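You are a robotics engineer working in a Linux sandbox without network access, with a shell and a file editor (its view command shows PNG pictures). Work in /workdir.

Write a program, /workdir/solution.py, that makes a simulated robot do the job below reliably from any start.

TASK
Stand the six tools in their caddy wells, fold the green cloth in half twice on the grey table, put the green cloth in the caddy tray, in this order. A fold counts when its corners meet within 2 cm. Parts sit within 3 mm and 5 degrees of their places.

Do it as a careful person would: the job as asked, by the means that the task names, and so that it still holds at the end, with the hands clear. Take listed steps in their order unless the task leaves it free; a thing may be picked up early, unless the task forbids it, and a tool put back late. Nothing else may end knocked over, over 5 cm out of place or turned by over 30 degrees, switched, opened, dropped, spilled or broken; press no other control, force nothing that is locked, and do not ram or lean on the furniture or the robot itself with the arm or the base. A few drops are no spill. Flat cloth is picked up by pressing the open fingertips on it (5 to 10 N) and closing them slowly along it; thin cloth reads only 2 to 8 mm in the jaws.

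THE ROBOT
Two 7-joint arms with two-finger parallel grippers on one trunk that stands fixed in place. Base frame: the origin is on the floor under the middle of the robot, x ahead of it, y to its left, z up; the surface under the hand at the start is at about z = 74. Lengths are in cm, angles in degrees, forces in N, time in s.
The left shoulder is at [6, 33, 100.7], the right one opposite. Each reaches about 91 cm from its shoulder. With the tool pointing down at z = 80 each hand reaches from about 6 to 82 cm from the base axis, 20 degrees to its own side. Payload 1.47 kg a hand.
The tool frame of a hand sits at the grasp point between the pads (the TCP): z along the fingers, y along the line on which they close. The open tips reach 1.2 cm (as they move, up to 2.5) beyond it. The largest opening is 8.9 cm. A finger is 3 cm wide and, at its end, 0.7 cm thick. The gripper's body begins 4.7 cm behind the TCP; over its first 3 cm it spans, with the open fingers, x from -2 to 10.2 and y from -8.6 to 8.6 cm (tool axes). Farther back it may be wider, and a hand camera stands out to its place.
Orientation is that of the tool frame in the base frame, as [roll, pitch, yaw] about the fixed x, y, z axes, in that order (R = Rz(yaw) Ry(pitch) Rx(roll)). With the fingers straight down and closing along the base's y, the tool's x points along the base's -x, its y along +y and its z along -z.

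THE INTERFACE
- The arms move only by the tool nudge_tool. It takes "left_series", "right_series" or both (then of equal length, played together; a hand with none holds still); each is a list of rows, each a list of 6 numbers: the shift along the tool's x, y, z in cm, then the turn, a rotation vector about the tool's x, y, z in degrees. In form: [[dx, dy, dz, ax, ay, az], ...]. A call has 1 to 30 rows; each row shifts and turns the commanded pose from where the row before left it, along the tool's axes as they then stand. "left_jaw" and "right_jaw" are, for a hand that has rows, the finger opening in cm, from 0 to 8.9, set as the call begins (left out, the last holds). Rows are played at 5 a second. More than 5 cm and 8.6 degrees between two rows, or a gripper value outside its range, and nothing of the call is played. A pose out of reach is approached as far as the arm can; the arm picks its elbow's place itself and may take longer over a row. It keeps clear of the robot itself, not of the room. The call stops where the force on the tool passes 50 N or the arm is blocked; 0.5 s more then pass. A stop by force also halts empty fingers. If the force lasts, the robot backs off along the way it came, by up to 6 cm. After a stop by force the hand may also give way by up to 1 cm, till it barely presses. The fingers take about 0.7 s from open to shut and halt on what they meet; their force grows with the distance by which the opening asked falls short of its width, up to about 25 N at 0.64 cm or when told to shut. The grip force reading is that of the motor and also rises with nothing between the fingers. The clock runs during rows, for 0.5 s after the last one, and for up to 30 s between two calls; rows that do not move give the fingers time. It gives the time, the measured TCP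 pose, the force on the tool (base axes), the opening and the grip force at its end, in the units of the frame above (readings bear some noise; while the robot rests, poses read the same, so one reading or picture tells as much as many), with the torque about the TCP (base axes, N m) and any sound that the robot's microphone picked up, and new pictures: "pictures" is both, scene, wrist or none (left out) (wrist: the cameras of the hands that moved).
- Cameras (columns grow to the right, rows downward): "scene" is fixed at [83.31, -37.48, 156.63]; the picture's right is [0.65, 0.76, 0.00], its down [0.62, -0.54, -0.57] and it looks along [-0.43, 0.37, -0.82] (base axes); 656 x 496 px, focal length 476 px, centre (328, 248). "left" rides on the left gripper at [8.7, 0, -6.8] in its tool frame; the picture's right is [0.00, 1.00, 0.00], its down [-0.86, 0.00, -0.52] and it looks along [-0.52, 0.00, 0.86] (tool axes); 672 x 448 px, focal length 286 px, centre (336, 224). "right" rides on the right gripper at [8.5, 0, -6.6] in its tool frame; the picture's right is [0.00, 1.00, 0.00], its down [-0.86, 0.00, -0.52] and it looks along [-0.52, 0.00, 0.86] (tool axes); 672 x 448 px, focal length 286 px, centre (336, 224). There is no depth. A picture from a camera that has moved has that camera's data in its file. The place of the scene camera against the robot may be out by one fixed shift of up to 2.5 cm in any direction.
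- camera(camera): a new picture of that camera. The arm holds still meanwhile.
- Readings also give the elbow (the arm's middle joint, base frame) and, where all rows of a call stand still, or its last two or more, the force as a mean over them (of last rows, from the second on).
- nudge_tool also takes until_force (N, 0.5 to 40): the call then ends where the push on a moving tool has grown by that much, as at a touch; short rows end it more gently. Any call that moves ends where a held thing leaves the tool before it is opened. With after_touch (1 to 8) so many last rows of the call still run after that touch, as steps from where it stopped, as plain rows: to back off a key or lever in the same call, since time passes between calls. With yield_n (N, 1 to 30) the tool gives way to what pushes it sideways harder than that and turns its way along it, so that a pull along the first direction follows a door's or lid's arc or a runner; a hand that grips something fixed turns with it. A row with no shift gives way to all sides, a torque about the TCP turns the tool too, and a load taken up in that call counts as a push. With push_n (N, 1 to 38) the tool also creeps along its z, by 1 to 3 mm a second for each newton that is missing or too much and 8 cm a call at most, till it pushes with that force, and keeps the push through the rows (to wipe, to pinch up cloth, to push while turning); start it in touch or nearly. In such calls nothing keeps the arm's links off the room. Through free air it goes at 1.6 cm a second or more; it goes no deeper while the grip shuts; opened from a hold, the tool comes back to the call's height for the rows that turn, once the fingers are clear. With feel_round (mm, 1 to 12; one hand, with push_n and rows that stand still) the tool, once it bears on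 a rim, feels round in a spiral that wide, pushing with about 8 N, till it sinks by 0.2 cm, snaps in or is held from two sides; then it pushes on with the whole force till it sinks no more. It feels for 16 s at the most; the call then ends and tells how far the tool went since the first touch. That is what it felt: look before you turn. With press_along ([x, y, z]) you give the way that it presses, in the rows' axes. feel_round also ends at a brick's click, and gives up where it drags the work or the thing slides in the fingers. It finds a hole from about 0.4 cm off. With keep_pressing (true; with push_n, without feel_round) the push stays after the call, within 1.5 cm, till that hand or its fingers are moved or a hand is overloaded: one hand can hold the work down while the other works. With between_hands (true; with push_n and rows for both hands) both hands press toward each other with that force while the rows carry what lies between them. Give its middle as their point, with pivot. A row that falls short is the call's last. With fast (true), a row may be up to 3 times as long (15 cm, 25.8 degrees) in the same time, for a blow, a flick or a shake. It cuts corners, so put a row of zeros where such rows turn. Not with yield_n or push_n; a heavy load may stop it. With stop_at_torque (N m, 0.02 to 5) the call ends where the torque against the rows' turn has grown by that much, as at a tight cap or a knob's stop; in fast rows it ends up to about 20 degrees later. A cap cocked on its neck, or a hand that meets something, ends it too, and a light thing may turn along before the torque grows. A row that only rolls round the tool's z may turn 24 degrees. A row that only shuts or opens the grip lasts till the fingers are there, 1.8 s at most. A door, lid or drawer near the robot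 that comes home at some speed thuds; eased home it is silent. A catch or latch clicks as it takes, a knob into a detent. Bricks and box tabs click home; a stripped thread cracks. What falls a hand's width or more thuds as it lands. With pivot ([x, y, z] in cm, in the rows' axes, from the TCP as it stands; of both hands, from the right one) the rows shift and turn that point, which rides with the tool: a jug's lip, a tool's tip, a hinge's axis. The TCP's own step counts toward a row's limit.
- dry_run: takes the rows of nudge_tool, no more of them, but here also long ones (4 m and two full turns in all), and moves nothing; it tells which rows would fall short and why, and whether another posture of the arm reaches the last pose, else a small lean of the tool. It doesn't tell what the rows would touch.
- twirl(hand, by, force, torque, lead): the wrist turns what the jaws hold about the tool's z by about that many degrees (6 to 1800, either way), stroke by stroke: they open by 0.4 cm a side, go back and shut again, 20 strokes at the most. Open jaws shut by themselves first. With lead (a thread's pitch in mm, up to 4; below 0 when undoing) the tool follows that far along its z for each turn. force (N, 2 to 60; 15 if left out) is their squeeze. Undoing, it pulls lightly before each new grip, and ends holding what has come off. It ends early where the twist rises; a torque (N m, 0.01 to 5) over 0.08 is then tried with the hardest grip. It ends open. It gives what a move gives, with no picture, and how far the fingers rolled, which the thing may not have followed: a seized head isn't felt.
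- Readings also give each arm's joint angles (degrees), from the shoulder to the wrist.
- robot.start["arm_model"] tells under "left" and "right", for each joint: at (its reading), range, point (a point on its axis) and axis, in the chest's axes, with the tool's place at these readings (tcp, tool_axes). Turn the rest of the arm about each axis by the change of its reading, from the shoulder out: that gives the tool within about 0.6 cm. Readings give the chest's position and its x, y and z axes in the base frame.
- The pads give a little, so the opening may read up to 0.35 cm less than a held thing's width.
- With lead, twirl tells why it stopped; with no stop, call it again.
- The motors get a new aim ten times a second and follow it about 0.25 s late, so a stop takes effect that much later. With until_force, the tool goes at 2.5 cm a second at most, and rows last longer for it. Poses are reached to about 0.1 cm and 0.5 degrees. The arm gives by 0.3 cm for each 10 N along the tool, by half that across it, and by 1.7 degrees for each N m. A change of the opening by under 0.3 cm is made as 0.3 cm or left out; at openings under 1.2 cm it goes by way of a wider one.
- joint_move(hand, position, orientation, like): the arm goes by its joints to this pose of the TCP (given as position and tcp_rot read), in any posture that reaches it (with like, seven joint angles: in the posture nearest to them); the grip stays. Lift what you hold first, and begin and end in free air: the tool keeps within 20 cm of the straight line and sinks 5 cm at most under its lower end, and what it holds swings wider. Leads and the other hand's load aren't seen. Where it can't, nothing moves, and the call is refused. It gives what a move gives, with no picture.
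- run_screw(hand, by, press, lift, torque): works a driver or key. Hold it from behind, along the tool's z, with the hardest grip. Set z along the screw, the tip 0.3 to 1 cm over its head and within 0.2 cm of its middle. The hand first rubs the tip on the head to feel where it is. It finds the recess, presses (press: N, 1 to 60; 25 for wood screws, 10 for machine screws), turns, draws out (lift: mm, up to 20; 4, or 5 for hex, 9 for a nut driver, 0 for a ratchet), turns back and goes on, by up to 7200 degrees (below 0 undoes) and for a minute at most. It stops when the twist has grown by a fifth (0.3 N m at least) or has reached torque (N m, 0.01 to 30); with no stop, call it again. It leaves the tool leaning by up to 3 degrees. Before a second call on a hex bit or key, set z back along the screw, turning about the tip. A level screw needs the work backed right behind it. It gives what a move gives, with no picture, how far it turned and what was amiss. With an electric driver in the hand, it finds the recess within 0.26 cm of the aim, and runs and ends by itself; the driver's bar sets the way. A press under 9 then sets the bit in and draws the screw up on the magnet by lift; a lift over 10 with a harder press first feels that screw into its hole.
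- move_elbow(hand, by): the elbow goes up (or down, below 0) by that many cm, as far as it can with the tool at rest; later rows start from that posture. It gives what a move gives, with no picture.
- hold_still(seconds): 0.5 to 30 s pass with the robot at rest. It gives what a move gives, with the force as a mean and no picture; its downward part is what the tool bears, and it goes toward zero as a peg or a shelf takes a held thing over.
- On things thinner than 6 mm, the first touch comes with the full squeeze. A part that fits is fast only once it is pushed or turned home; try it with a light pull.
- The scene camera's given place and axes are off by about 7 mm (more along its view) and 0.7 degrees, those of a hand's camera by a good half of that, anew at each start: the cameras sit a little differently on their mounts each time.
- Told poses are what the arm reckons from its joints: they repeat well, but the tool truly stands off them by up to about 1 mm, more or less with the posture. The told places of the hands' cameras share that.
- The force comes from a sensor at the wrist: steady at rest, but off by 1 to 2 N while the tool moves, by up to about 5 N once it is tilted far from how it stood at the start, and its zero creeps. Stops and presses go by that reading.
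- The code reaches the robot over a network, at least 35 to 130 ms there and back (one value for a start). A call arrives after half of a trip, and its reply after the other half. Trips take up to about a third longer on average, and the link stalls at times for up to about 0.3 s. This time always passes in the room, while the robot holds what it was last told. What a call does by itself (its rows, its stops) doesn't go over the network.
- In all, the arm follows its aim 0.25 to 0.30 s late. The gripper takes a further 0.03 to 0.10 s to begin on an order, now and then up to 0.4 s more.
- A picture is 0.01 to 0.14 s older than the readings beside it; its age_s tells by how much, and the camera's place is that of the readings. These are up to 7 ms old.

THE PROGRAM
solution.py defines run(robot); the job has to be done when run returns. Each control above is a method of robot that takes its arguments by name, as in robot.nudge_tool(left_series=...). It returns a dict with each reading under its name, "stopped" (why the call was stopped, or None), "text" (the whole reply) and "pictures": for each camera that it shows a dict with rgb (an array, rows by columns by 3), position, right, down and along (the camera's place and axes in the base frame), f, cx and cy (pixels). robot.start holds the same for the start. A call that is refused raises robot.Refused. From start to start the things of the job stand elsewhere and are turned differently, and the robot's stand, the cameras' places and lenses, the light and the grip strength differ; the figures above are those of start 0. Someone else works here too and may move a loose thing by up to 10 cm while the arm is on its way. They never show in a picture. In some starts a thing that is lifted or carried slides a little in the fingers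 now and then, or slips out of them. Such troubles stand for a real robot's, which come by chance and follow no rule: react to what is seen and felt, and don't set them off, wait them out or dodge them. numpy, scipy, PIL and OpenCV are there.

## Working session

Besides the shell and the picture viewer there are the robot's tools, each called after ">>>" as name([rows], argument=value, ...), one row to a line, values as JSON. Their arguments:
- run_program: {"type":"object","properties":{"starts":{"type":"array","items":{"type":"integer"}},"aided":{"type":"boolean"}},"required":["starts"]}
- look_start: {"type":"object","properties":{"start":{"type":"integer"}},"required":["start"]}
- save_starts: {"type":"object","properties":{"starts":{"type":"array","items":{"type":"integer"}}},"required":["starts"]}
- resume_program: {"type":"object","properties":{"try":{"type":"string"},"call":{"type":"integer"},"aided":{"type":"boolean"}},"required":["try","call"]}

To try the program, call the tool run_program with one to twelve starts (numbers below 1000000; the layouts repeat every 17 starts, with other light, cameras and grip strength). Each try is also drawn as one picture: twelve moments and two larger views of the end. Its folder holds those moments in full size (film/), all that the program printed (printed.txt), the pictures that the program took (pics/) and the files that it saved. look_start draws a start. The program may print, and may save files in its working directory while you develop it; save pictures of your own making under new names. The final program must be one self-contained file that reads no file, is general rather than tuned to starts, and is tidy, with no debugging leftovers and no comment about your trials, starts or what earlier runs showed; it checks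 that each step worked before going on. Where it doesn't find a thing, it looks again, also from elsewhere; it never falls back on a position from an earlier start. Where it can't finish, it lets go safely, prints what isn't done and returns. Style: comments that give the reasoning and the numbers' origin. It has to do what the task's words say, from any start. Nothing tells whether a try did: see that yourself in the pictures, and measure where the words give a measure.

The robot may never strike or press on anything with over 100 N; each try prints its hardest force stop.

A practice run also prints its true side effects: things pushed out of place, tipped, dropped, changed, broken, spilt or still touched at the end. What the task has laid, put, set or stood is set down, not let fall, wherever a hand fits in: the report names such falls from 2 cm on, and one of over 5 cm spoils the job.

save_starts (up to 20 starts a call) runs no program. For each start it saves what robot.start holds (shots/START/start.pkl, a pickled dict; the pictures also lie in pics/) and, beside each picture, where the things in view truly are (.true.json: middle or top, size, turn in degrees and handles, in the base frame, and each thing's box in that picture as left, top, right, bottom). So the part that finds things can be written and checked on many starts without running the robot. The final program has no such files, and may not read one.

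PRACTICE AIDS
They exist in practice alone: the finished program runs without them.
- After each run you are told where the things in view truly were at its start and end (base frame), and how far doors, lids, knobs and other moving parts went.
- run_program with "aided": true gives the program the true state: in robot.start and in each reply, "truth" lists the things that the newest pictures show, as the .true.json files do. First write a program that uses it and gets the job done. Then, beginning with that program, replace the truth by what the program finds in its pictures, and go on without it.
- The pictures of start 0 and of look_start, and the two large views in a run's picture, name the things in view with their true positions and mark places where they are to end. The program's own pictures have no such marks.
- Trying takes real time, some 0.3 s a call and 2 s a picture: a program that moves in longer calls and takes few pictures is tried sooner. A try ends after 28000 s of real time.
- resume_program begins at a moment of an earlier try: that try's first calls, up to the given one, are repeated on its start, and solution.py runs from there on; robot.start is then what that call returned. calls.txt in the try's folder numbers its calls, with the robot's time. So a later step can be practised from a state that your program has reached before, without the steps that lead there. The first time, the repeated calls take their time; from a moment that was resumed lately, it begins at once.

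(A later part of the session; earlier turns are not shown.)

View /workdir/viz/a.png

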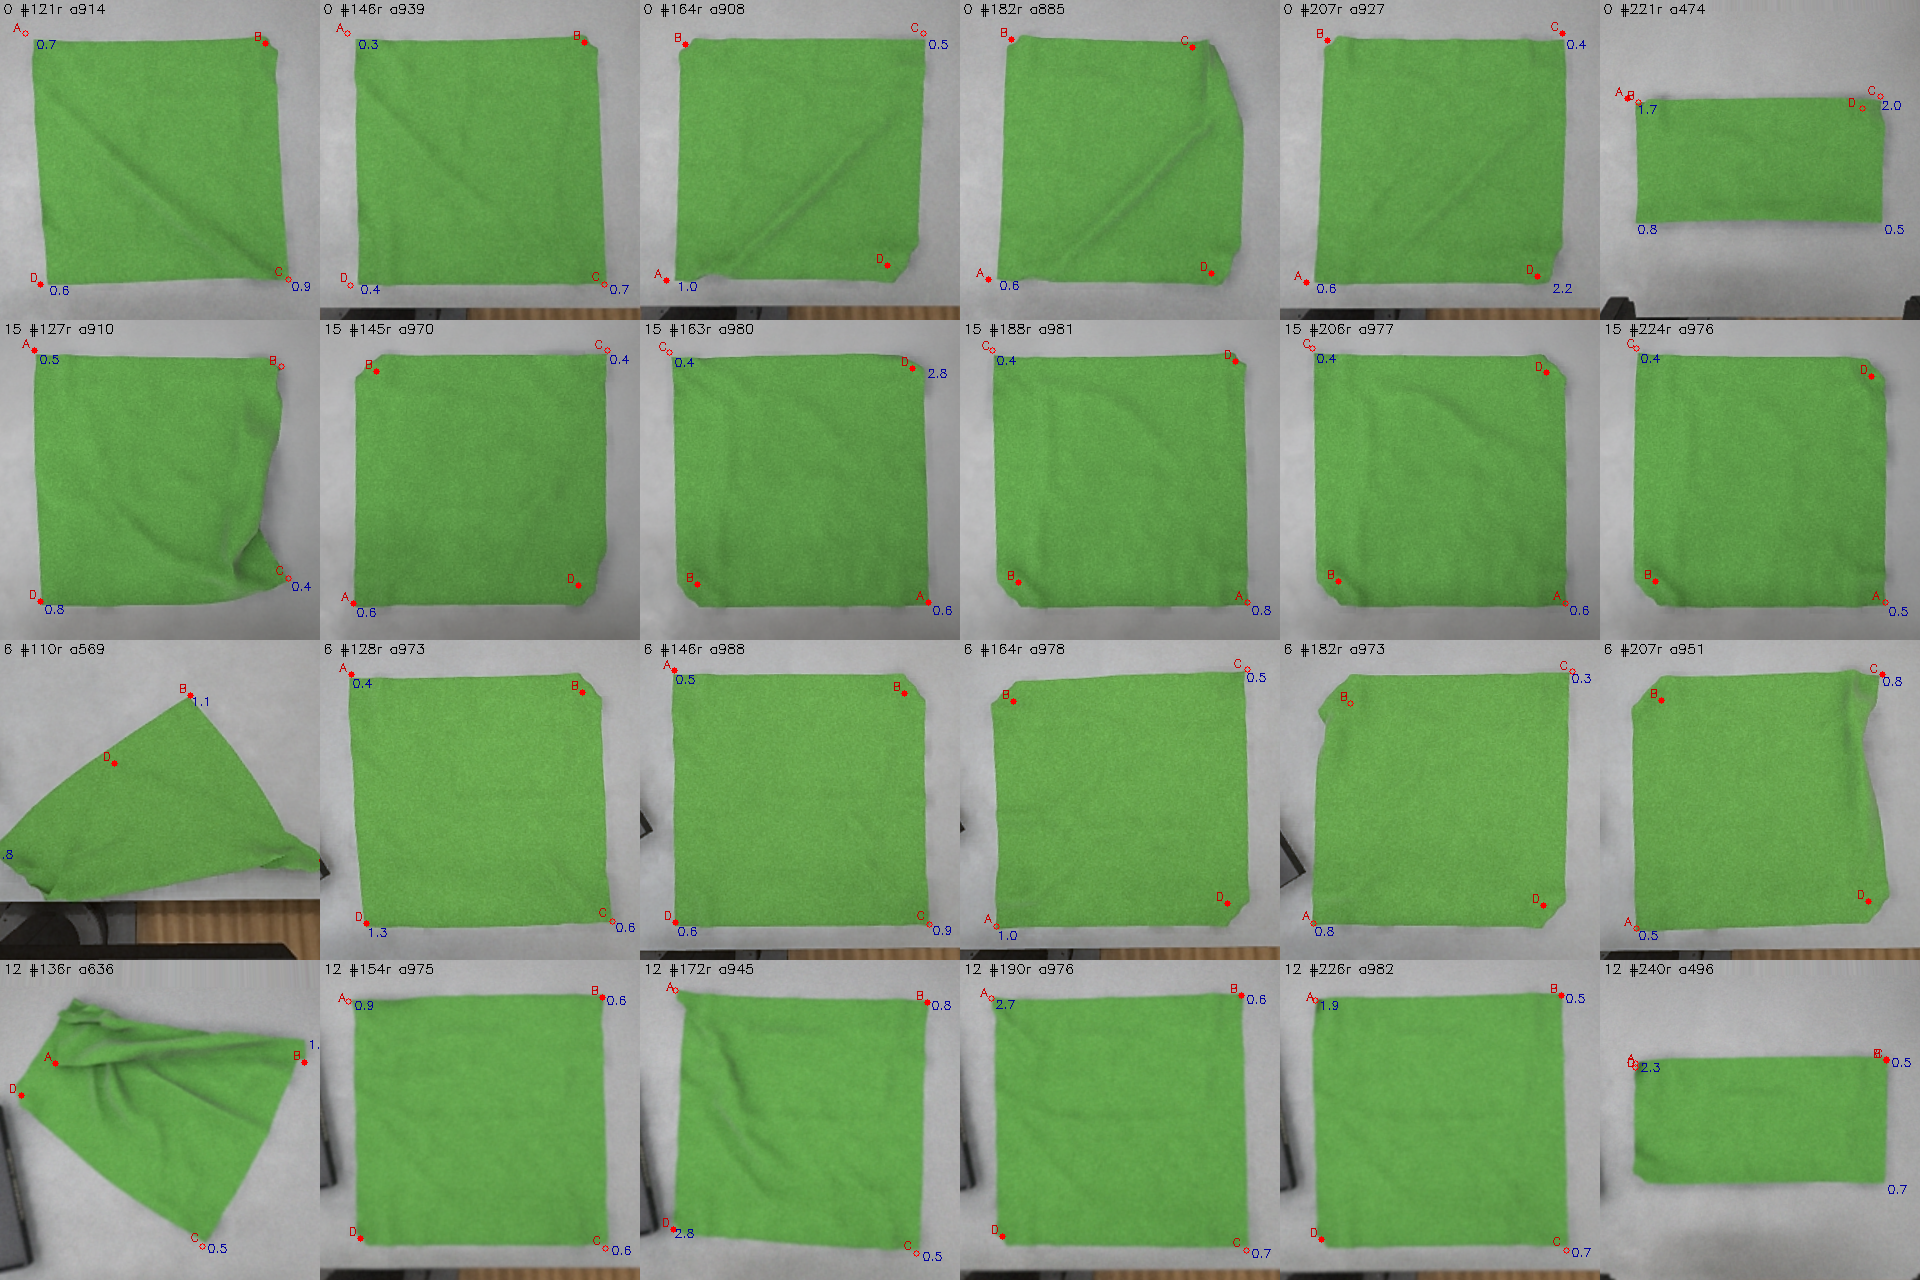

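```bash
cd /workdir && ls && ls src dev && wc -l src/*.py && cat dev/m_all.py && cat dev/build.py
```

```text
dev
pics
runs
shots
solution.py
src
src_014
start0
viz
dev:
_main.py
_v.py
base0.py
build.py
corners.py
e1.py
e2.py
e3.py
e4.py
flat.py
lib.py
logger.py
m_all.py
m_cloth.py
m_exp.py
m_tools.py
mk.py
mock.py
overview.py
p1.py
p2.py
p3.py
p4.py
p5.py
p6.py
plan.py
sheet.py
show.py
sum.sh
t_cad.py
t_cad2.py
t_col.py
t_geo.py
t_geo2.py
t_hue.py
t_mid.py
t_out.py
t_plan.py
t_shape.py
t_survey.py
t_tool.py
t_tool2.py
t_tool3.py
t_tool4.py
t_tool5.py
t_tool6.py
t_well.py
top.py
v.sh

src:
caddy.py
cloth_do.py
cloth_see.py
motion.py
tool_do.py
tool_see.py
view.py
work.py
  157 src/caddy.py
  534 src/cloth_do.py
  152 src/cloth_see.py
  224 src/motion.py
  225 src/tool_do.py
  179 src/tool_see.py
  110 src/view.py
  101 src/work.py
 1682 total

STEPS = 12
DOUBLE = (5, 6); BIAS = 0.15
def run(robot):
    place = Workplace(Logged(robot))
    place.find_caddy()
    for hand in ("right", "left"):
        place.calibrate(hand)
    ToolWork(place).run()
    log('TOOLS DONE')
    try:
        ClothWork(place).run()
        print('DONE')
    except (Setback, GiveUp) as e:
        print('END', e)
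"""build.py main.py [modules..]  -> dev solution;  build.py final -> final"""
import sys
MODS=['motion','view','caddy','tool_see','cloth_see','work','tool_do','cloth_do']
import os
s=''.join(open(f'src/{n}.py').read() for n in MODS if os.path.exists(f'src/{n}.py'))
if sys.argv[1]=='final':
    s+=open('src/main.py').read()
    s=''.join(l for l in s.splitlines(True) if not l.rstrip().endswith('# DEV'))
else:
    s+=open('dev/logger.py').read()+open(sys.argv[1]).read()
open('solution.py','w').write(s); compile(s,'solution.py','exec'); print(len(s.splitlines()),'lines')
```

```bash
cd /workdir && cat src/cloth_do.py
```

```text
# ---------------------------------------------------------------------------
# Handling the cloth
# ---------------------------------------------------------------------------

AHEAD = np.array([1.0, 0.0])
RIGHT = np.array([0.0, -1.0])
LAY_YAWS = {"left": (0, 180), "right": (-330, -160)}  # the cameras keep off the caddy
STAND_BY = pose((34, 14), 102, 90)


class ClothHands:
    """Pinching, carrying and letting go, in the free part of the table to the right of the caddy."""

    def __init__(self, place):
        self.place, self.arms = place, place.arms
        self.held = {}  # for each hand that holds the cloth, the opening from which it pinched
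        self.measure_room()
        self.where = np.array([45.0, self.line - 18])  # where to look for the cloth
        self.laid_at = None                            # the x of the side that was held last

    def measure_room(self):
        """The cloth is laid ahead of x = start and to the right of y = line.

        The left hand has to pass the caddy 3 cm inside that line, leaning over it where its arm is too short.
        """
        place = self.place
        corners = place.caddy.corners()
        rim = np.vstack([np.linspace(a, b, 20) for a, b in zip(corners, np.roll(corners, 1, axis=0))])
        self.balls = np.vstack([np.c_[on_level(rim, RIM - 0.5), np.full(len(rim), 0.5)]]
                               + [tool.balls() for tool in place.tools if tool.foot is not None])
        self.start = max(place.table.near + 4, 25)
        self.line = min(corners[:, 1].min() - 2.8, -11)
        while min(hand_clearance(in_reach("left", pose((x, self.line - 3), TABLE + 1, yaw)), 3, self.balls)
                  for x in self.start + np.arange(0, 36, 2) for yaw in (0, 90, 180)) < 1.2:
            self.line -= 0.5
        log('work area', self.start, self.line)  # DEV

    def look(self, folds=0):
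        """The cloth's outline from straight above, by the right hand's camera; whole, if that can be had."""
        place, z = self.place, (112.0, 104.0, 98.0)[folds]
        elsewhere = [(45, self.line - 22), place.caddy.middle, (62, self.line - 22), (42, self.line - 45)]
        for attempt in range(6):
            outside = place.caddy.outside(self.where)
            if outside < 6 or self.where[1] > -12:
                place.park("left")
            elif self.arms.pose("left")[1] < STAND_BY[1] - 3:
                place.go(left=place.way_to("left", STAND_BY))
            view = place.look("right", aimed(on_level(self.where, TABLE), z, -180, tilt=18, off=17))
            outline = Outline(view, (TABLE if outside > 0 else FLOOR) + 0.12 * 2 ** folds)
            if outline.area > 40:
                self.where = outline.middle
                if outline.whole or attempt >= 2:
                    return outline
                z = min(z + 6, 118)
            elif elsewhere:
                self.where, z = np.array(elsewhere.pop(0)), 114
        raise GiveUp("I can't find the cloth")

    def was_held(self, point):
        return self.laid_at is not None and abs(point[0] - self.laid_at) < 6

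    def pinch_pose(self, hand, point, closing, opening, partner=None, level=TABLE, shift=(0, 0)):
        """The best pose for a pinch at the point that closes along the heading: its merit, and the pose.

        Out of easy reach the hand leans, but only about the closing line, so that both fingers
        bear on the cloth; they do so with their inner corners then. `partner` is the other
        hand's point, and `shift` how far this one is to slide.
        """
        side = towards(closing + 90)
        side *= np.sign(side @ (point - SHOULDER[hand][:2]))
        options = []
        for turn in (90, -90):
            yaw, room = free_yaw(hand, point, closing + turn)
            for lean in range(0, 30, 2):
                p = pose(point + 1.3 * min(lean / 6, 1) * side, level, yaw, lean * side)
                if reach_left_over(hand, p) > 1:
                    break
            clearance = min(hand_clearance(q, opening, self.balls) for q in (p, p + pose(shift, 0, 0)))
            merit = -0.08 * lean - 0.15 * max(35 - room, 0) - 10 * max(0.8 - clearance, 0)
            merit -= 5 * max(1 - reach_left_over(hand, p), 0) + 5 * max(1 - self.place.table.inside(point), 0)
            if partner is not None:
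                # Neither the camera nor the forearm may come near the other hand.
                merit -= 0.4 * max(19 - dist(point - 8 * towards(yaw), partner), 0)
                arm = np.linspace(SHOULDER[hand][:2], point, 20)
                merit -= 0.7 * max(15 - np.linalg.norm(arm - partner, axis=1).min(), 0)
                yaw += wrap(-90 - heading(SIDE[hand] * (partner - point)))
            # To come side by side with the other, the hand shouldn't have to twist the cloth.
            options.append((merit - 0.01 * abs(yaw - np.clip(yaw, *LAY_YAWS[hand])), p))
        return max(options, key=lambda option: option[0])

    def touch_down(self, poses, before, opening):
        """Set the open fingers on the cloth at the poses (by hand), if it still lies as the outline `before` shows."""
        place = self.place
        place.go(**{hand: [in_reach(hand, p, 1) for p in place.way_to(hand, at_height(poses[hand], TABLE + 11))]
                    for hand in poses}, jaw=opening, rest=1, look=True)
        for hand, p in poses.items():
            log('  same', hand, before.agreement(Outline(place.view(hand), before.z), p[:2]))  # DEV
            if before.agreement(Outline(place.view(hand), before.z), p[:2]) < 0.75:
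                raise Setback("the cloth isn't where it was")
        DEV_pinch(self, poses)  # DEV
        self.sink(poses, opening)

    def sink(self, poses, opening):
        arms = self.arms
        over = {hand: at_height(p, p[2] + 2.5) for hand, p in poses.items()}
        arms.move(**over, jaw=opening, step=1.5, until_force=4)
        if any(dist(arms.pose(hand)[:2], p[:2]) > 0.6 or arms.pose(hand)[2] > p[2] + 3.5 for hand, p in over.items()):
            raise Setback("a hand doesn't get to the cloth")
        arms.move(**{hand: at_height(p, p[2] - 0.5) for hand, p in poses.items()}, step=0.45, until_force=3)

    def slide(self, shifts, push):
        """Move the hands over the table while they press on it."""
        self.arms.move(**{hand: self.arms.pose(hand) + pose(shift, 0, 0) for hand, shift in shifts.items()},
                       step=0.6, push_n=push)

    def pinch(self, poses, before, openings, thickness=0.18, slack=None):
        """Pinch the cloth up, from each of the openings in turn till the fingers stay `thickness` apart.

        Empty fingers shut to under 0.15 cm; one layer reads 0.2 to 0.3, two about 0.7.
        With `slack`, each hand first slides that far.
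        """
        arms = self.arms
        self.touch_down(poses, before, openings[0])
        for attempt, opening in enumerate(openings):
            push = 6 + 2 * attempt
            if attempt:
                self.sink(poses, opening)
            arms.stay(poses, 2, push_n=push)
            if slack:
                self.slide({hand: slack[hand] for hand in poses}, push)
            arms.stay(poses, 1, jaw=0, push_n=push)
            log('  GRIP', opening, push, *[arms.gap(hand) for hand in poses])  # DEV
            missed = {hand: p for hand, p in poses.items() if arms.gap(hand) < thickness}
            self.held.update({hand: opening for hand in poses if hand not in missed})
            if missed:
                # Opened on the cloth, the fingers spread out again what they've gathered.
                arms.stay(missed, 1, jaw=opening, push_n=push)
            arms.move(**{hand: at_height(arms.pose(hand), p[2] + 1.5) for hand, p in poses.items()}, step=1)
            poses = missed
            if not missed:
                return
        raise Setback("the fingers missed the cloth")

    def carry(self, **move):
        """A move with the cloth in the fingers."""
        self.place.go(**move)
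        self.check_grip()

    def check_grip(self):
        if any(self.arms.gap(hand) < 0.09 for hand in self.held):
            raise Setback("the cloth slipped out")

    def rise(self, hands):
        self.arms.move(**{hand: in_reach(hand, self.arms.pose(hand) + pose((0, 0), 4, 0), 1) for hand in hands}, step=1.5)

    def release(self, way=np.zeros(2), opening=3.0):
        """Open, draw the fingers off the cloth along `way`, and rise."""
        hands, self.held = list(self.held), {}
        if hands:
            self.arms.stay(hands, jaw=opening)
            self.arms.move(**{hand: in_reach(hand, self.arms.pose(hand) + pose(way, 0.2, 0), 1) for hand in hands}, step=1.5)
            self.rise(hands)

    def press_open(self, push, strokes=None):
        """Let go by undoing the pinch: the fingers open while they bear on the cloth, and may stroke it flat."""
        arms, held = self.arms, self.held
        arms.move(**{hand: at_height(arms.pose(hand), TABLE - 0.5) for hand in held}, step=0.45, until_force=1.5)
        arms.stay(held, 1, push_n=push)
        arms.stay(held, 1, jaw=max(held.values()), push_n=push)
        self.held = {}
        if strokes:
            self.slide(strokes, 2)
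        self.rise(held)

    def put_down(self):
        """After a setback: set down what is still held, so that it doesn't fall, and let go."""
        arms, ways = self.arms, {}
        for hand in self.held:
            p = arms.pose(hand)
            if p[2] > TABLE + 4 and arms.gap(hand) > 0.09:
                xy = np.array([self.start + 6, self.line - 5 - 15 * (hand == "right" and len(ways))])
                high = TABLE + 44 if self.place.caddy.outside(p[:2]) < 4 else p[2]
                # It sinks with a drag toward the robot, so that it isn't crumpled.
                ways[hand] = [in_reach(hand, pose(*way, p[3]))
                              for way in ((p, high), (xy + 20 * AHEAD + 3 * RIGHT, high), (xy, TABLE + 2))]
                self.where, self.laid_at = xy + 10 * AHEAD, None
        if len(ways) == 1:
            empty = OTHER[next(iter(ways))]
            arms.move(**{empty: self.place.way_to(empty, PARKED[empty])})
        if ways:
            arms.move(**ways, step=3)
        self.release()

    def lift_side_by_side(self, x, y, z, spare):
        """Bring the left hand up to x, y, z and the right one beside it, `spare` closer; returns their yaws."""
        left, right = self.arms.pose("left"), self.arms.pose("right")
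        apart, turn = dist(left[:2], right[:2]), wrap(-90 - heading(right[:2] - left[:2]))
        yaws = {hand: np.clip(p[3] + turn, *LAY_YAWS[hand]) for hand, p in zip(HANDS, (left, right))}
        ways = {"left": [], "right": []}
        for share, rise in ((0, 0.3), (0.25, 0.7), (0.5, 1), (0.75, 1), (1, 1)):
            xy = left[:2] + share * ((x, y) - left[:2])
            # The robot keeps its hands 19.5 cm apart.
            reach = max(apart - spare, min(apart, 20)) * towards(-90 - (1 - share) * turn)
            for hand, p, point in zip(HANDS, (left, right), (xy, xy + reach)):
                there = pose(point, p[2] + rise * (z - p[2]), p[3] + share * (yaws[hand] - p[3]))
                ways[hand].append(in_reach(hand, there))
        self.carry(**ways, step=3, rest=1)
        return yaws

    def lay(self, ends, yaws, way, path, step):
        """Carry the cloth along a path of (distance from the hands' ends along `way`, height, lean)."""
        ways = {hand: [in_reach(hand, pose(xy + on * way, z, yaws[hand], -lean * way)) for on, z, lean in path]
                for hand, xy in ends.items()}
        self.carry(**{hand: poses[0] for hand, poses in ways.items()}, step=3, rest=2)
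        self.carry(**{hand: poses[1:] for hand, poses in ways.items()}, step=step)

    def shift_into_reach(self, outline, point):
        """The least shift of the cloth, on the free table, that lets the left hand work upright at the point."""
        shifts = np.array(list(itertools.product(np.arange(-30, 31, 1.5), repeat=2)))
        edge, there = outline.points[::10] + shifts[:, None], point + shifts
        trouble = np.maximum([np.linalg.norm(there - SHOULDER["left"][:2], axis=1) - 70,
                              5 - self.place.caddy.outside(there),
                              3 * (2 - self.place.caddy.outside(edge).min(axis=1)),
                              3 * (2 - self.place.table.inside(edge).min(axis=1)),
                              3 * (edge[..., 0].max(axis=1) - self.start - 42)], 0)
        return shifts[np.argmin(np.linalg.norm(shifts, axis=1) + 4 * trouble.sum(axis=0))]

    def drag(self, outline, shift):
        """Slide the cloth over the table under two fingers, which press near the edge that leads."""
        way, options = unit(shift), []
        for on, aside in itertools.product(np.arange(-4, 24, 1.5), (0, -3, 3)):
            point = outline.centre + on * way + aside * across(way)
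            if outline.covers(point + 2.8 * towards(np.arange(0, 360, 45)).T).all():
                options.append((on - abs(aside), point))
        for _, point in sorted(options, key=lambda option: -option[0]):
            merit, p = self.pinch_pose("right", point, heading(way) + 90, 3, shift=shift)
            if merit > -3:
                log('  DRAG', shift)  # DEV
                self.touch_down({"right": p}, outline, 3)
                self.arms.stay(["right"], 2, push_n=5)
                self.slide({"right": shift}, 5)
                self.rise(["right"])
                self.where, self.laid_at = outline.middle + shift, self.laid_at and self.laid_at + shift[0]
                return True
        return False


# ---------------------------------------------------------------------------
# Spreading the cloth
#
# Cloth that hangs and is then laid down with a drag lies flat, and its own
# corners trail. So the heap is lifted by two tips and laid, then by the side
# that trailed, till it lies open.
# ---------------------------------------------------------------------------

class Hold:
    """A way to take the cloth with both hands: at two tips of its outline, or by the straight side between them."""

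    def __init__(self, hands, outline, a, b):
        self.hands, self.tips = hands, {"left": a, "right": b}
        self.apart, self.along = dist(a.point, b.point), unit(b.point - a.point)
        self.edge, self.inward = outline.between(a, b)
        bulge = np.abs((self.edge - a.point) @ self.inward).max()
        self.by_side = 26 < self.apart < CLOTH + 2.5 and bulge < 2.2
        # Best is one whole side of the cloth; a tip that was held last may be only a fold.
        self.worth = 0.15 * min(self.apart, 2 * CLOTH - self.apart)
        self.worth += self.by_side * (2 + 2 * np.exp(-((self.apart - CLOTH) / 2.5) ** 2 - (bulge / 2) ** 2))
        self.worth -= sum(0.7 * min(tip.doubt, 3) + hands.was_held(tip.point) for tip in (a, b))

    def plan(self, shift=np.zeros(2)):
        """How easy the harder pinch and both are, and their poses, were the cloth shifted so."""
< truncated lines 274-279 >
...p.

        A crease across the tip stays in the cloth as a dog-ear, so such a pinch is set deeper.
        """
        options = []
        for turn in (25, -25, 0, 45, -45, 70, -70, 90):
            depth = np.clip(0.6 + 1.9 / np.tan(np.radians(tip.angle / 2)), 2.7 + abs(turn) / 60, 4.3)
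            merit, p = self.hands.pinch_pose(hand, tip.point + depth * tip.inward + shift, heading(tip.inward) + 90 + turn,
                                             3.5, other and other.point + 3 * other.inward + shift)
            options.append((merit - 1.5 * ((abs(turn) - 20) / 70) ** 2, p))
        return max(options, key=lambda option: option[0])

    def side_pose(self, hand, tip, other, shift):
        """A pinch that closes along the edge, so that it doesn't turn the edge in, and spares the corner.

        The two are 23 cm apart; a sharp tip is made of two layers and gets the wider berth.
        """
        onward = SIDE[hand] * self.along
        inset = (self.apart - 23) * np.clip(0.5 + (other.angle - tip.angle) / 250, 0.35, 0.65)
        on_edge = self.edge[np.abs((self.edge - tip.point) @ onward - inset) < 1.5].mean(axis=0) + shift
        for depth in (0.8, 1.8):
            merit, p = self.hands.pinch_pose(hand, on_edge + depth * self.inward, heading(onward), 3.2, on_edge + 23 * onward)
            if np.linalg.norm(p[4:]) < 3 or p[4:] @ self.inward > 0:
                break
        return merit, p


class Spreading:
    def __init__(self, hands):
        self.hands, self.arms = hands, hands.arms
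        self.chance = np.random.default_rng(0)
        self.widest, self.luck, self.drags = 0.0, 0.0, 0

    def step(self, outline):
        """Lay the cloth out once more, or first bring it to where both hands can."""
        # Lays that open it no further may keep the same fold in it, so then the choice is varied.
        self.luck = 0.0 if outline.area > self.widest + 30 else min(self.luck + 0.25, 1.5)
        self.widest = max(self.widest, outline.area)
        hold, poses, shift = self.choose(outline)
        self.drags = self.drags + 1 if shift is not None else 0
        if shift is not None and self.hands.drag(outline, shift):
            return
        if shift is not None or hold is None:
            self.fetch(outline)
        else:
            self.lay_out(outline, hold, poses)

    def choose(self, outline):
        """The hold that promises most, its poses, and the shift that the cloth needs first, if any."""
        hands, options = self.hands, []
        on_caddy = hands.place.caddy.outside(outline.points).min() < -3
        for a, b in itertools.permutations([] if on_caddy else outline.corners, 2):
            if dist(a.point, b.point) > 19 and abs(wrap(heading(b.point - a.point) + 100)) < 100:
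                hold = Hold(hands, outline, a, b)
                worth = hold.worth + self.luck * self.chance.normal()
                least, ease, poses = hold.plan()
                if least > -4:
                    options.append((worth + ease, hold, poses, None))
                if ease < -2 and self.drags < 2:
                    shift = hands.shift_into_reach(outline, poses["left"][:2])
                    least, ease, poses = hold.plan(shift)
                    if least > -4 and np.linalg.norm(shift) > 2:
                        options.append((worth + ease - 1.5 - 0.05 * np.linalg.norm(shift), hold, poses, shift))
        for o in sorted(options, key=lambda o: -o[0])[:3]: log('  hold', '%.1f' % o[0], o[1].tips['left'].point, o[1].tips['right'].point, o[1].by_side, '%.1f' % o[1].worth, o[3])  # DEV
        return max(options, key=lambda option: option[0], default=(0, None, None, None))[1:]

    def lay_out(self, outline, hold, poses):
        """Hang the cloth taut between the hands and lay it away from the robot or toward it."""
        hands, arms = self.hands, self.arms
        if hold.by_side:
            # The inner fingers would pull the edge taut between them and slip, so it's given slack.
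            hands.pinch(poses, outline, (3.2, 3.8), slack={hand: 1.2 * SIDE[hand] * hold.along for hand in HANDS})
        else:
            hands.pinch(poses, outline, (3.5, 4.2))
        overhang = 5.2 if hold.by_side else 3.0
        # Held by a side it's laid the same way up, else that side would stay turned over.
        way = -1 if hold.by_side and hold.inward @ across(hold.along) > 0 else 1
        y = hands.line - overhang
        yaws = hands.lift_side_by_side(hands.start + (4 if way > 0 else 22), y, TABLE + 35, 0.5 if hold.by_side else 2)
        wide = arms.pose("right")
        wide[1] = y - 44
        arms.move(right=wide, step=0.35, until_force=1.5)
        hands.check_grip()
        apart = dist(arms.pose("left")[:3], arms.pose("right")[:3]) - 0.6
        # Held along a side it hangs 30 cm deep, held across (38 cm apart) 22 cm. Then it
        # will lie as a triangle, and the left hand has to get at its corner again.
        hang = np.interp(apart, (31, 38), (29.5, 23))
        way = -1 if apart > 28.5 else way
        log('STRETCH', apart, arms.gap('left'), arms.gap('right'), way, 'side' if hold.by_side else 'tips')  # DEV
        x = hands.start + (hang + 4) * (way > 0)
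        path = [(-hang - 4, hang + 2), (-hang - 1, hang - 1), (-hang / 2, hang / 2 - 1), (-2.5, 1.6), (0, 0.7)]
        hands.lay({"left": np.array([x, y]), "right": np.array([x, y - apart])}, yaws, way * AHEAD,
                  [(on, TABLE + z, 0) for on, z in path], step=2.5)
        hands.press_open(3, {hand: way * AHEAD - SIDE[hand] * (overhang - 2.7) * RIGHT for hand in HANDS})
        hands.where, hands.laid_at = np.array([x - way * hang / 2, y - apart / 2]), x

    def fetch(self, outline):
        """With the right hand alone, lift the cloth by a tip and draw it out toward the left hand."""
        hands, caddy, options = self.hands, self.hands.place.caddy, []
        spots = [(tip.point + 3 * tip.inward, tip.inward, min(tip.doubt, 3)) for tip in outline.corners]
        spots += [(edge + 3 * unit(outline.centre - edge), outline.centre - edge, 6) for edge in outline.points[::20]]
        for point, inward, doubt in spots:
            level = caddy.level(point)
            if outline.covers(point) and all(caddy.level(point + 3 * way) == level for way in towards(np.arange(0, 360, 45)).T):
                for turn in (90, 50, 130):
                    merit, p = hands.pinch_pose("right", point, heading(inward) + turn, 4.2, level=level)
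                    if merit > -4:
                        options.append((merit - doubt + 0.5 * self.chance.normal(), p))
        if not options:
            raise GiveUp("I can't get at the cloth")
        p = max(options, key=lambda option: option[0])[1]
        log('  FETCH')  # DEV
        hands.place.park("left")
        hands.pinch({"right": p}, outline, (3.5, 4.2))
        # By a corner it hangs 42 cm deep.
        hands.carry(right=in_reach("right", at_height(p, TABLE + 45)), step=3)
        end = np.array([hands.start + 7, hands.line - 4])
        hands.lay({"right": end}, {"right": np.clip(p[3], -300, -240)}, -RIGHT,
                  [(-40, TABLE + 45, 0), (-40, TABLE + 39, 0), (-20, TABLE + 17, 0), (-2, TABLE + 2, 0), (0, TABLE + 1, 0)], step=3)
        hands.press_open(3)
        hands.where, hands.laid_at, self.widest = end + 18 * RIGHT, None, 0.0


# ---------------------------------------------------------------------------
# Folding the cloth and putting it in the tray
#
# Lifted by its middle line, the cloth's halves hang together; laid down with a
# drag, their corners trail together.
# ---------------------------------------------------------------------------

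STEPS = 40


class ClothWork:
    def __init__(self, place):
        self.place, self.arms = place, place.arms
        self.hands = ClothHands(place)
        self.spreading = Spreading(self.hands)
        self.folds, self.fold_way = 0, RIGHT  # the folds made so far, and the way that the last one faces
        self.allowed = 0.9                    # the flaw (cm) with which the cloth counts as lying open

    def middle_line(self, outline):
        """The middles of the left and right sides, if the cloth lies open."""
        if outline.area < 0.92 * CLOTH ** 2:
            return None
        box = outline.box(RIGHT)
        log('  square', np.array([heading(box.way), box.length, box.width, box.misfit]), *DEV_square(self, box.middle, box.way))  # DEV
        if max(abs(box.length - CLOTH), abs(box.width - CLOTH)) > 1.5 or box.misfit > 2.5:
            return None
        # A corner that is turned over is blunt, or it shortens a side, as a ripple does.
        corners, blunt = map(np.array, zip(*(box.corner(*ends) for ends in ((-1, -1), (-1, 1), (1, 1), (1, -1)))))
        sides = np.linalg.norm(corners - np.roll(corners, -1, axis=0), axis=1)
        log('   flaw', sides, blunt, self.allowed)  # DEV
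        if max(CLOTH - sides.min(), 1.3 * blunt.max()) > self.allowed:
            self.allowed += 0.2
            return None
        ends = []
        for side, (near, far) in ((-1, corners[:2, 1]), (1, corners[:1:-1, 1])):
            # Ripples lie where it was held, so the middle is reckoned from the end that trailed.
            held = sum(end * self.hands.was_held(box.to_base((0, end * box.width / 2))) for end in (-1, 1))
            along = (near + far) / 2 + 0.3 + 0.45 * held * max(CLOTH - (far - near), 0)
            ends.append(box.to_base((box.edge(0, side, along, 2.5), along)))
        return ends

    def lay_fold(self, ends, yaws, way):
        """Lay the hanging halves along `way`, so that the hands end at `ends`, and let go.

        They hang 14.5 cm; an 8 cm drag draws both straight, and the lean tips the fold over forward.
        """
        path = ((-22.5, 17.5, 0), (-20.5, 14.5, 0), (-13.5, 11.5, 0), (-2, 1.8, 20), (0, 0.8, 20))
        self.hands.lay(ends, yaws, way, [(on, TABLE + z, lean) for on, z, lean in path], step=2)
        self.hands.release(2.5 * way, opening=1.5)
        self.hands.where, self.hands.laid_at = np.mean(list(ends.values()), axis=0) - 7 * way, None
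        self.folds, self.fold_way = self.folds + 1, way

    def fold_once(self, outline, ends):
        """Both hands lift the middle line by its ends."""
        hands, line = self.hands, unit(ends[1] - ends[0])
        merits, poses = zip(*(hands.pinch_pose(hand, end + 1.3 * SIDE[hand] * line, heading(line) + 90, 3, other)
                              for hand, end, other in zip(HANDS, ends, ends[::-1])))
        log('  fold merits', merits)  # DEV
        if min(merits) < -2.5:
            shift = hands.shift_into_reach(outline, ends[0])
            if np.linalg.norm(shift) < 1 or not hands.drag(outline, shift):
                self.spreading.step(outline)
            return
        hands.pinch(dict(zip(HANDS, poses)), outline, (3, 3.6))
        apart = dist(self.arms.pose("left")[:2], self.arms.pose("right")[:2]) - 0.2
        x, y = hands.start + 9, hands.line - 3
        yaws = hands.lift_side_by_side(x + 22.5, y, TABLE + 17.5, spare=0.2)
        self.lay_fold({"left": np.array([x, y]), "right": np.array([x, y - apart])}, yaws, -AHEAD)
        hands.laid_at = x

    def fold_again(self, outline, box):
        """The doubled cloth is stiff enough to hang square from one pinch in its middle."""
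        way = across(box.way) * np.sign(across(box.way) @ RIGHT)
        p = self.hands.pinch_pose("right", box.middle + BIAS * way, heading(way), 6)[1]
        self.hands.pinch({"right": p}, outline, DOUBLE, thickness=0.45)
        self.hands.carry(right=at_height(p, TABLE + 17.5), step=2)
        self.lay_fold({"right": box.middle + 13 * way}, {"right": p[3]}, way)

    def put_in_tray(self, outline, box):
        """Lift the folded cloth by its last fold, which holds all four layers, and lay it in the tray."""
        place, hands, caddy = self.place, self.hands, self.place.caddy
        tray = caddy.to_base(TRAY_MIDDLE)
        # One finger stands 5 cm in from the fold and the other on the table beside it.
        point = box.to_base((box.edge(0, 1, 0, 3) - 2.3, 0))
        # It hangs 13 cm deep and is drawn in over a wall, which turns its lower edge back as the table would.
        path = ((-12.5, 17.5), (-12.5, 14.2), (-6, 12), (3, 3.8), (5.6, 2.8), (5, 1.3))
        options = []
        for drawn, turn in itertools.product(caddy.yaw + np.array([0, 90, 180]), (90, -90)):
            grip_yaw, grip_room = free_yaw("right", point, heading(box.way) + turn)
            yaw, room = free_yaw("right", tray, drawn + turn)
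            poses = [in_reach("right", pose(tray + on * towards(drawn), FLOOR + z, yaw), 1.5) for on, z in path]
            clearance = min(hand_clearance(p, 6, hands.balls) for p in poses + [at_height(poses[-1], FLOOR)])
            merit = 3 * min(clearance, 0.6) + 0.1 * (min(room, 35) + min(grip_room, 35)) - 0.003 * abs(yaw - grip_yaw)
            options.append((merit - 0.2 * np.linalg.norm(poses[-1][4:]), pose(point, TABLE, grip_yaw), poses, towards(drawn)))
        log('  tray merits', np.array([o[0] for o in options]))  # DEV
        _, grip, poses, way = max(options, key=lambda option: option[0])
        place.park("left")
        hands.pinch({"right": grip}, outline, (6, 6.5), thickness=0.45)
        high = CLEAR + 14
        hands.carry(right=[at_height(grip, TABLE + 3), pose(point - 8 * box.way, TABLE + 18, grip[3])], step=2)
        hands.carry(right=[at_height(self.arms.pose("right"), high), in_reach("right", at_height(poses[0], high)), poses[0]],
                    step=2.5, turn=5, rest=2, look=True)
        log('** hang', DEV_meet(self))  # DEV
        hands.carry(right=poses[1:], step=1.5)
        hands.press_open(6)
        hands.where, self.fold_way = tray, way

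    def well_folded(self, box):
        """Corners that don't meet make the outline longer than half the cloth, or less square."""
        return box.length < 17 and abs(box.width - (31.7, 16)[self.folds - 1]) < 1 and box.misfit < 1.6

    def run(self):
        for _ in range(STEPS):
            try:
                outline = self.hands.look(self.folds)
                box = outline.box(self.fold_way)
                DEV_state(self, outline, box)  # DEV
                if self.folds and not self.well_folded(box):
                    self.folds = 0
                elif self.folds == 2 and self.place.caddy.outside(box.middle) < 0:
                    return
                elif self.folds == 2:
                    self.put_in_tray(outline, box)
                elif self.folds == 1:
                    self.fold_again(outline, box)
                elif (ends := self.middle_line(outline)) is not None:
                    self.fold_once(outline, ends)
                else:
                    self.spreading.step(outline)
            except Setback as setback:
                log('SETBACK', setback)  # DEV
                self.hands.put_down()
        raise GiveUp("the cloth won't lie as it should")
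```

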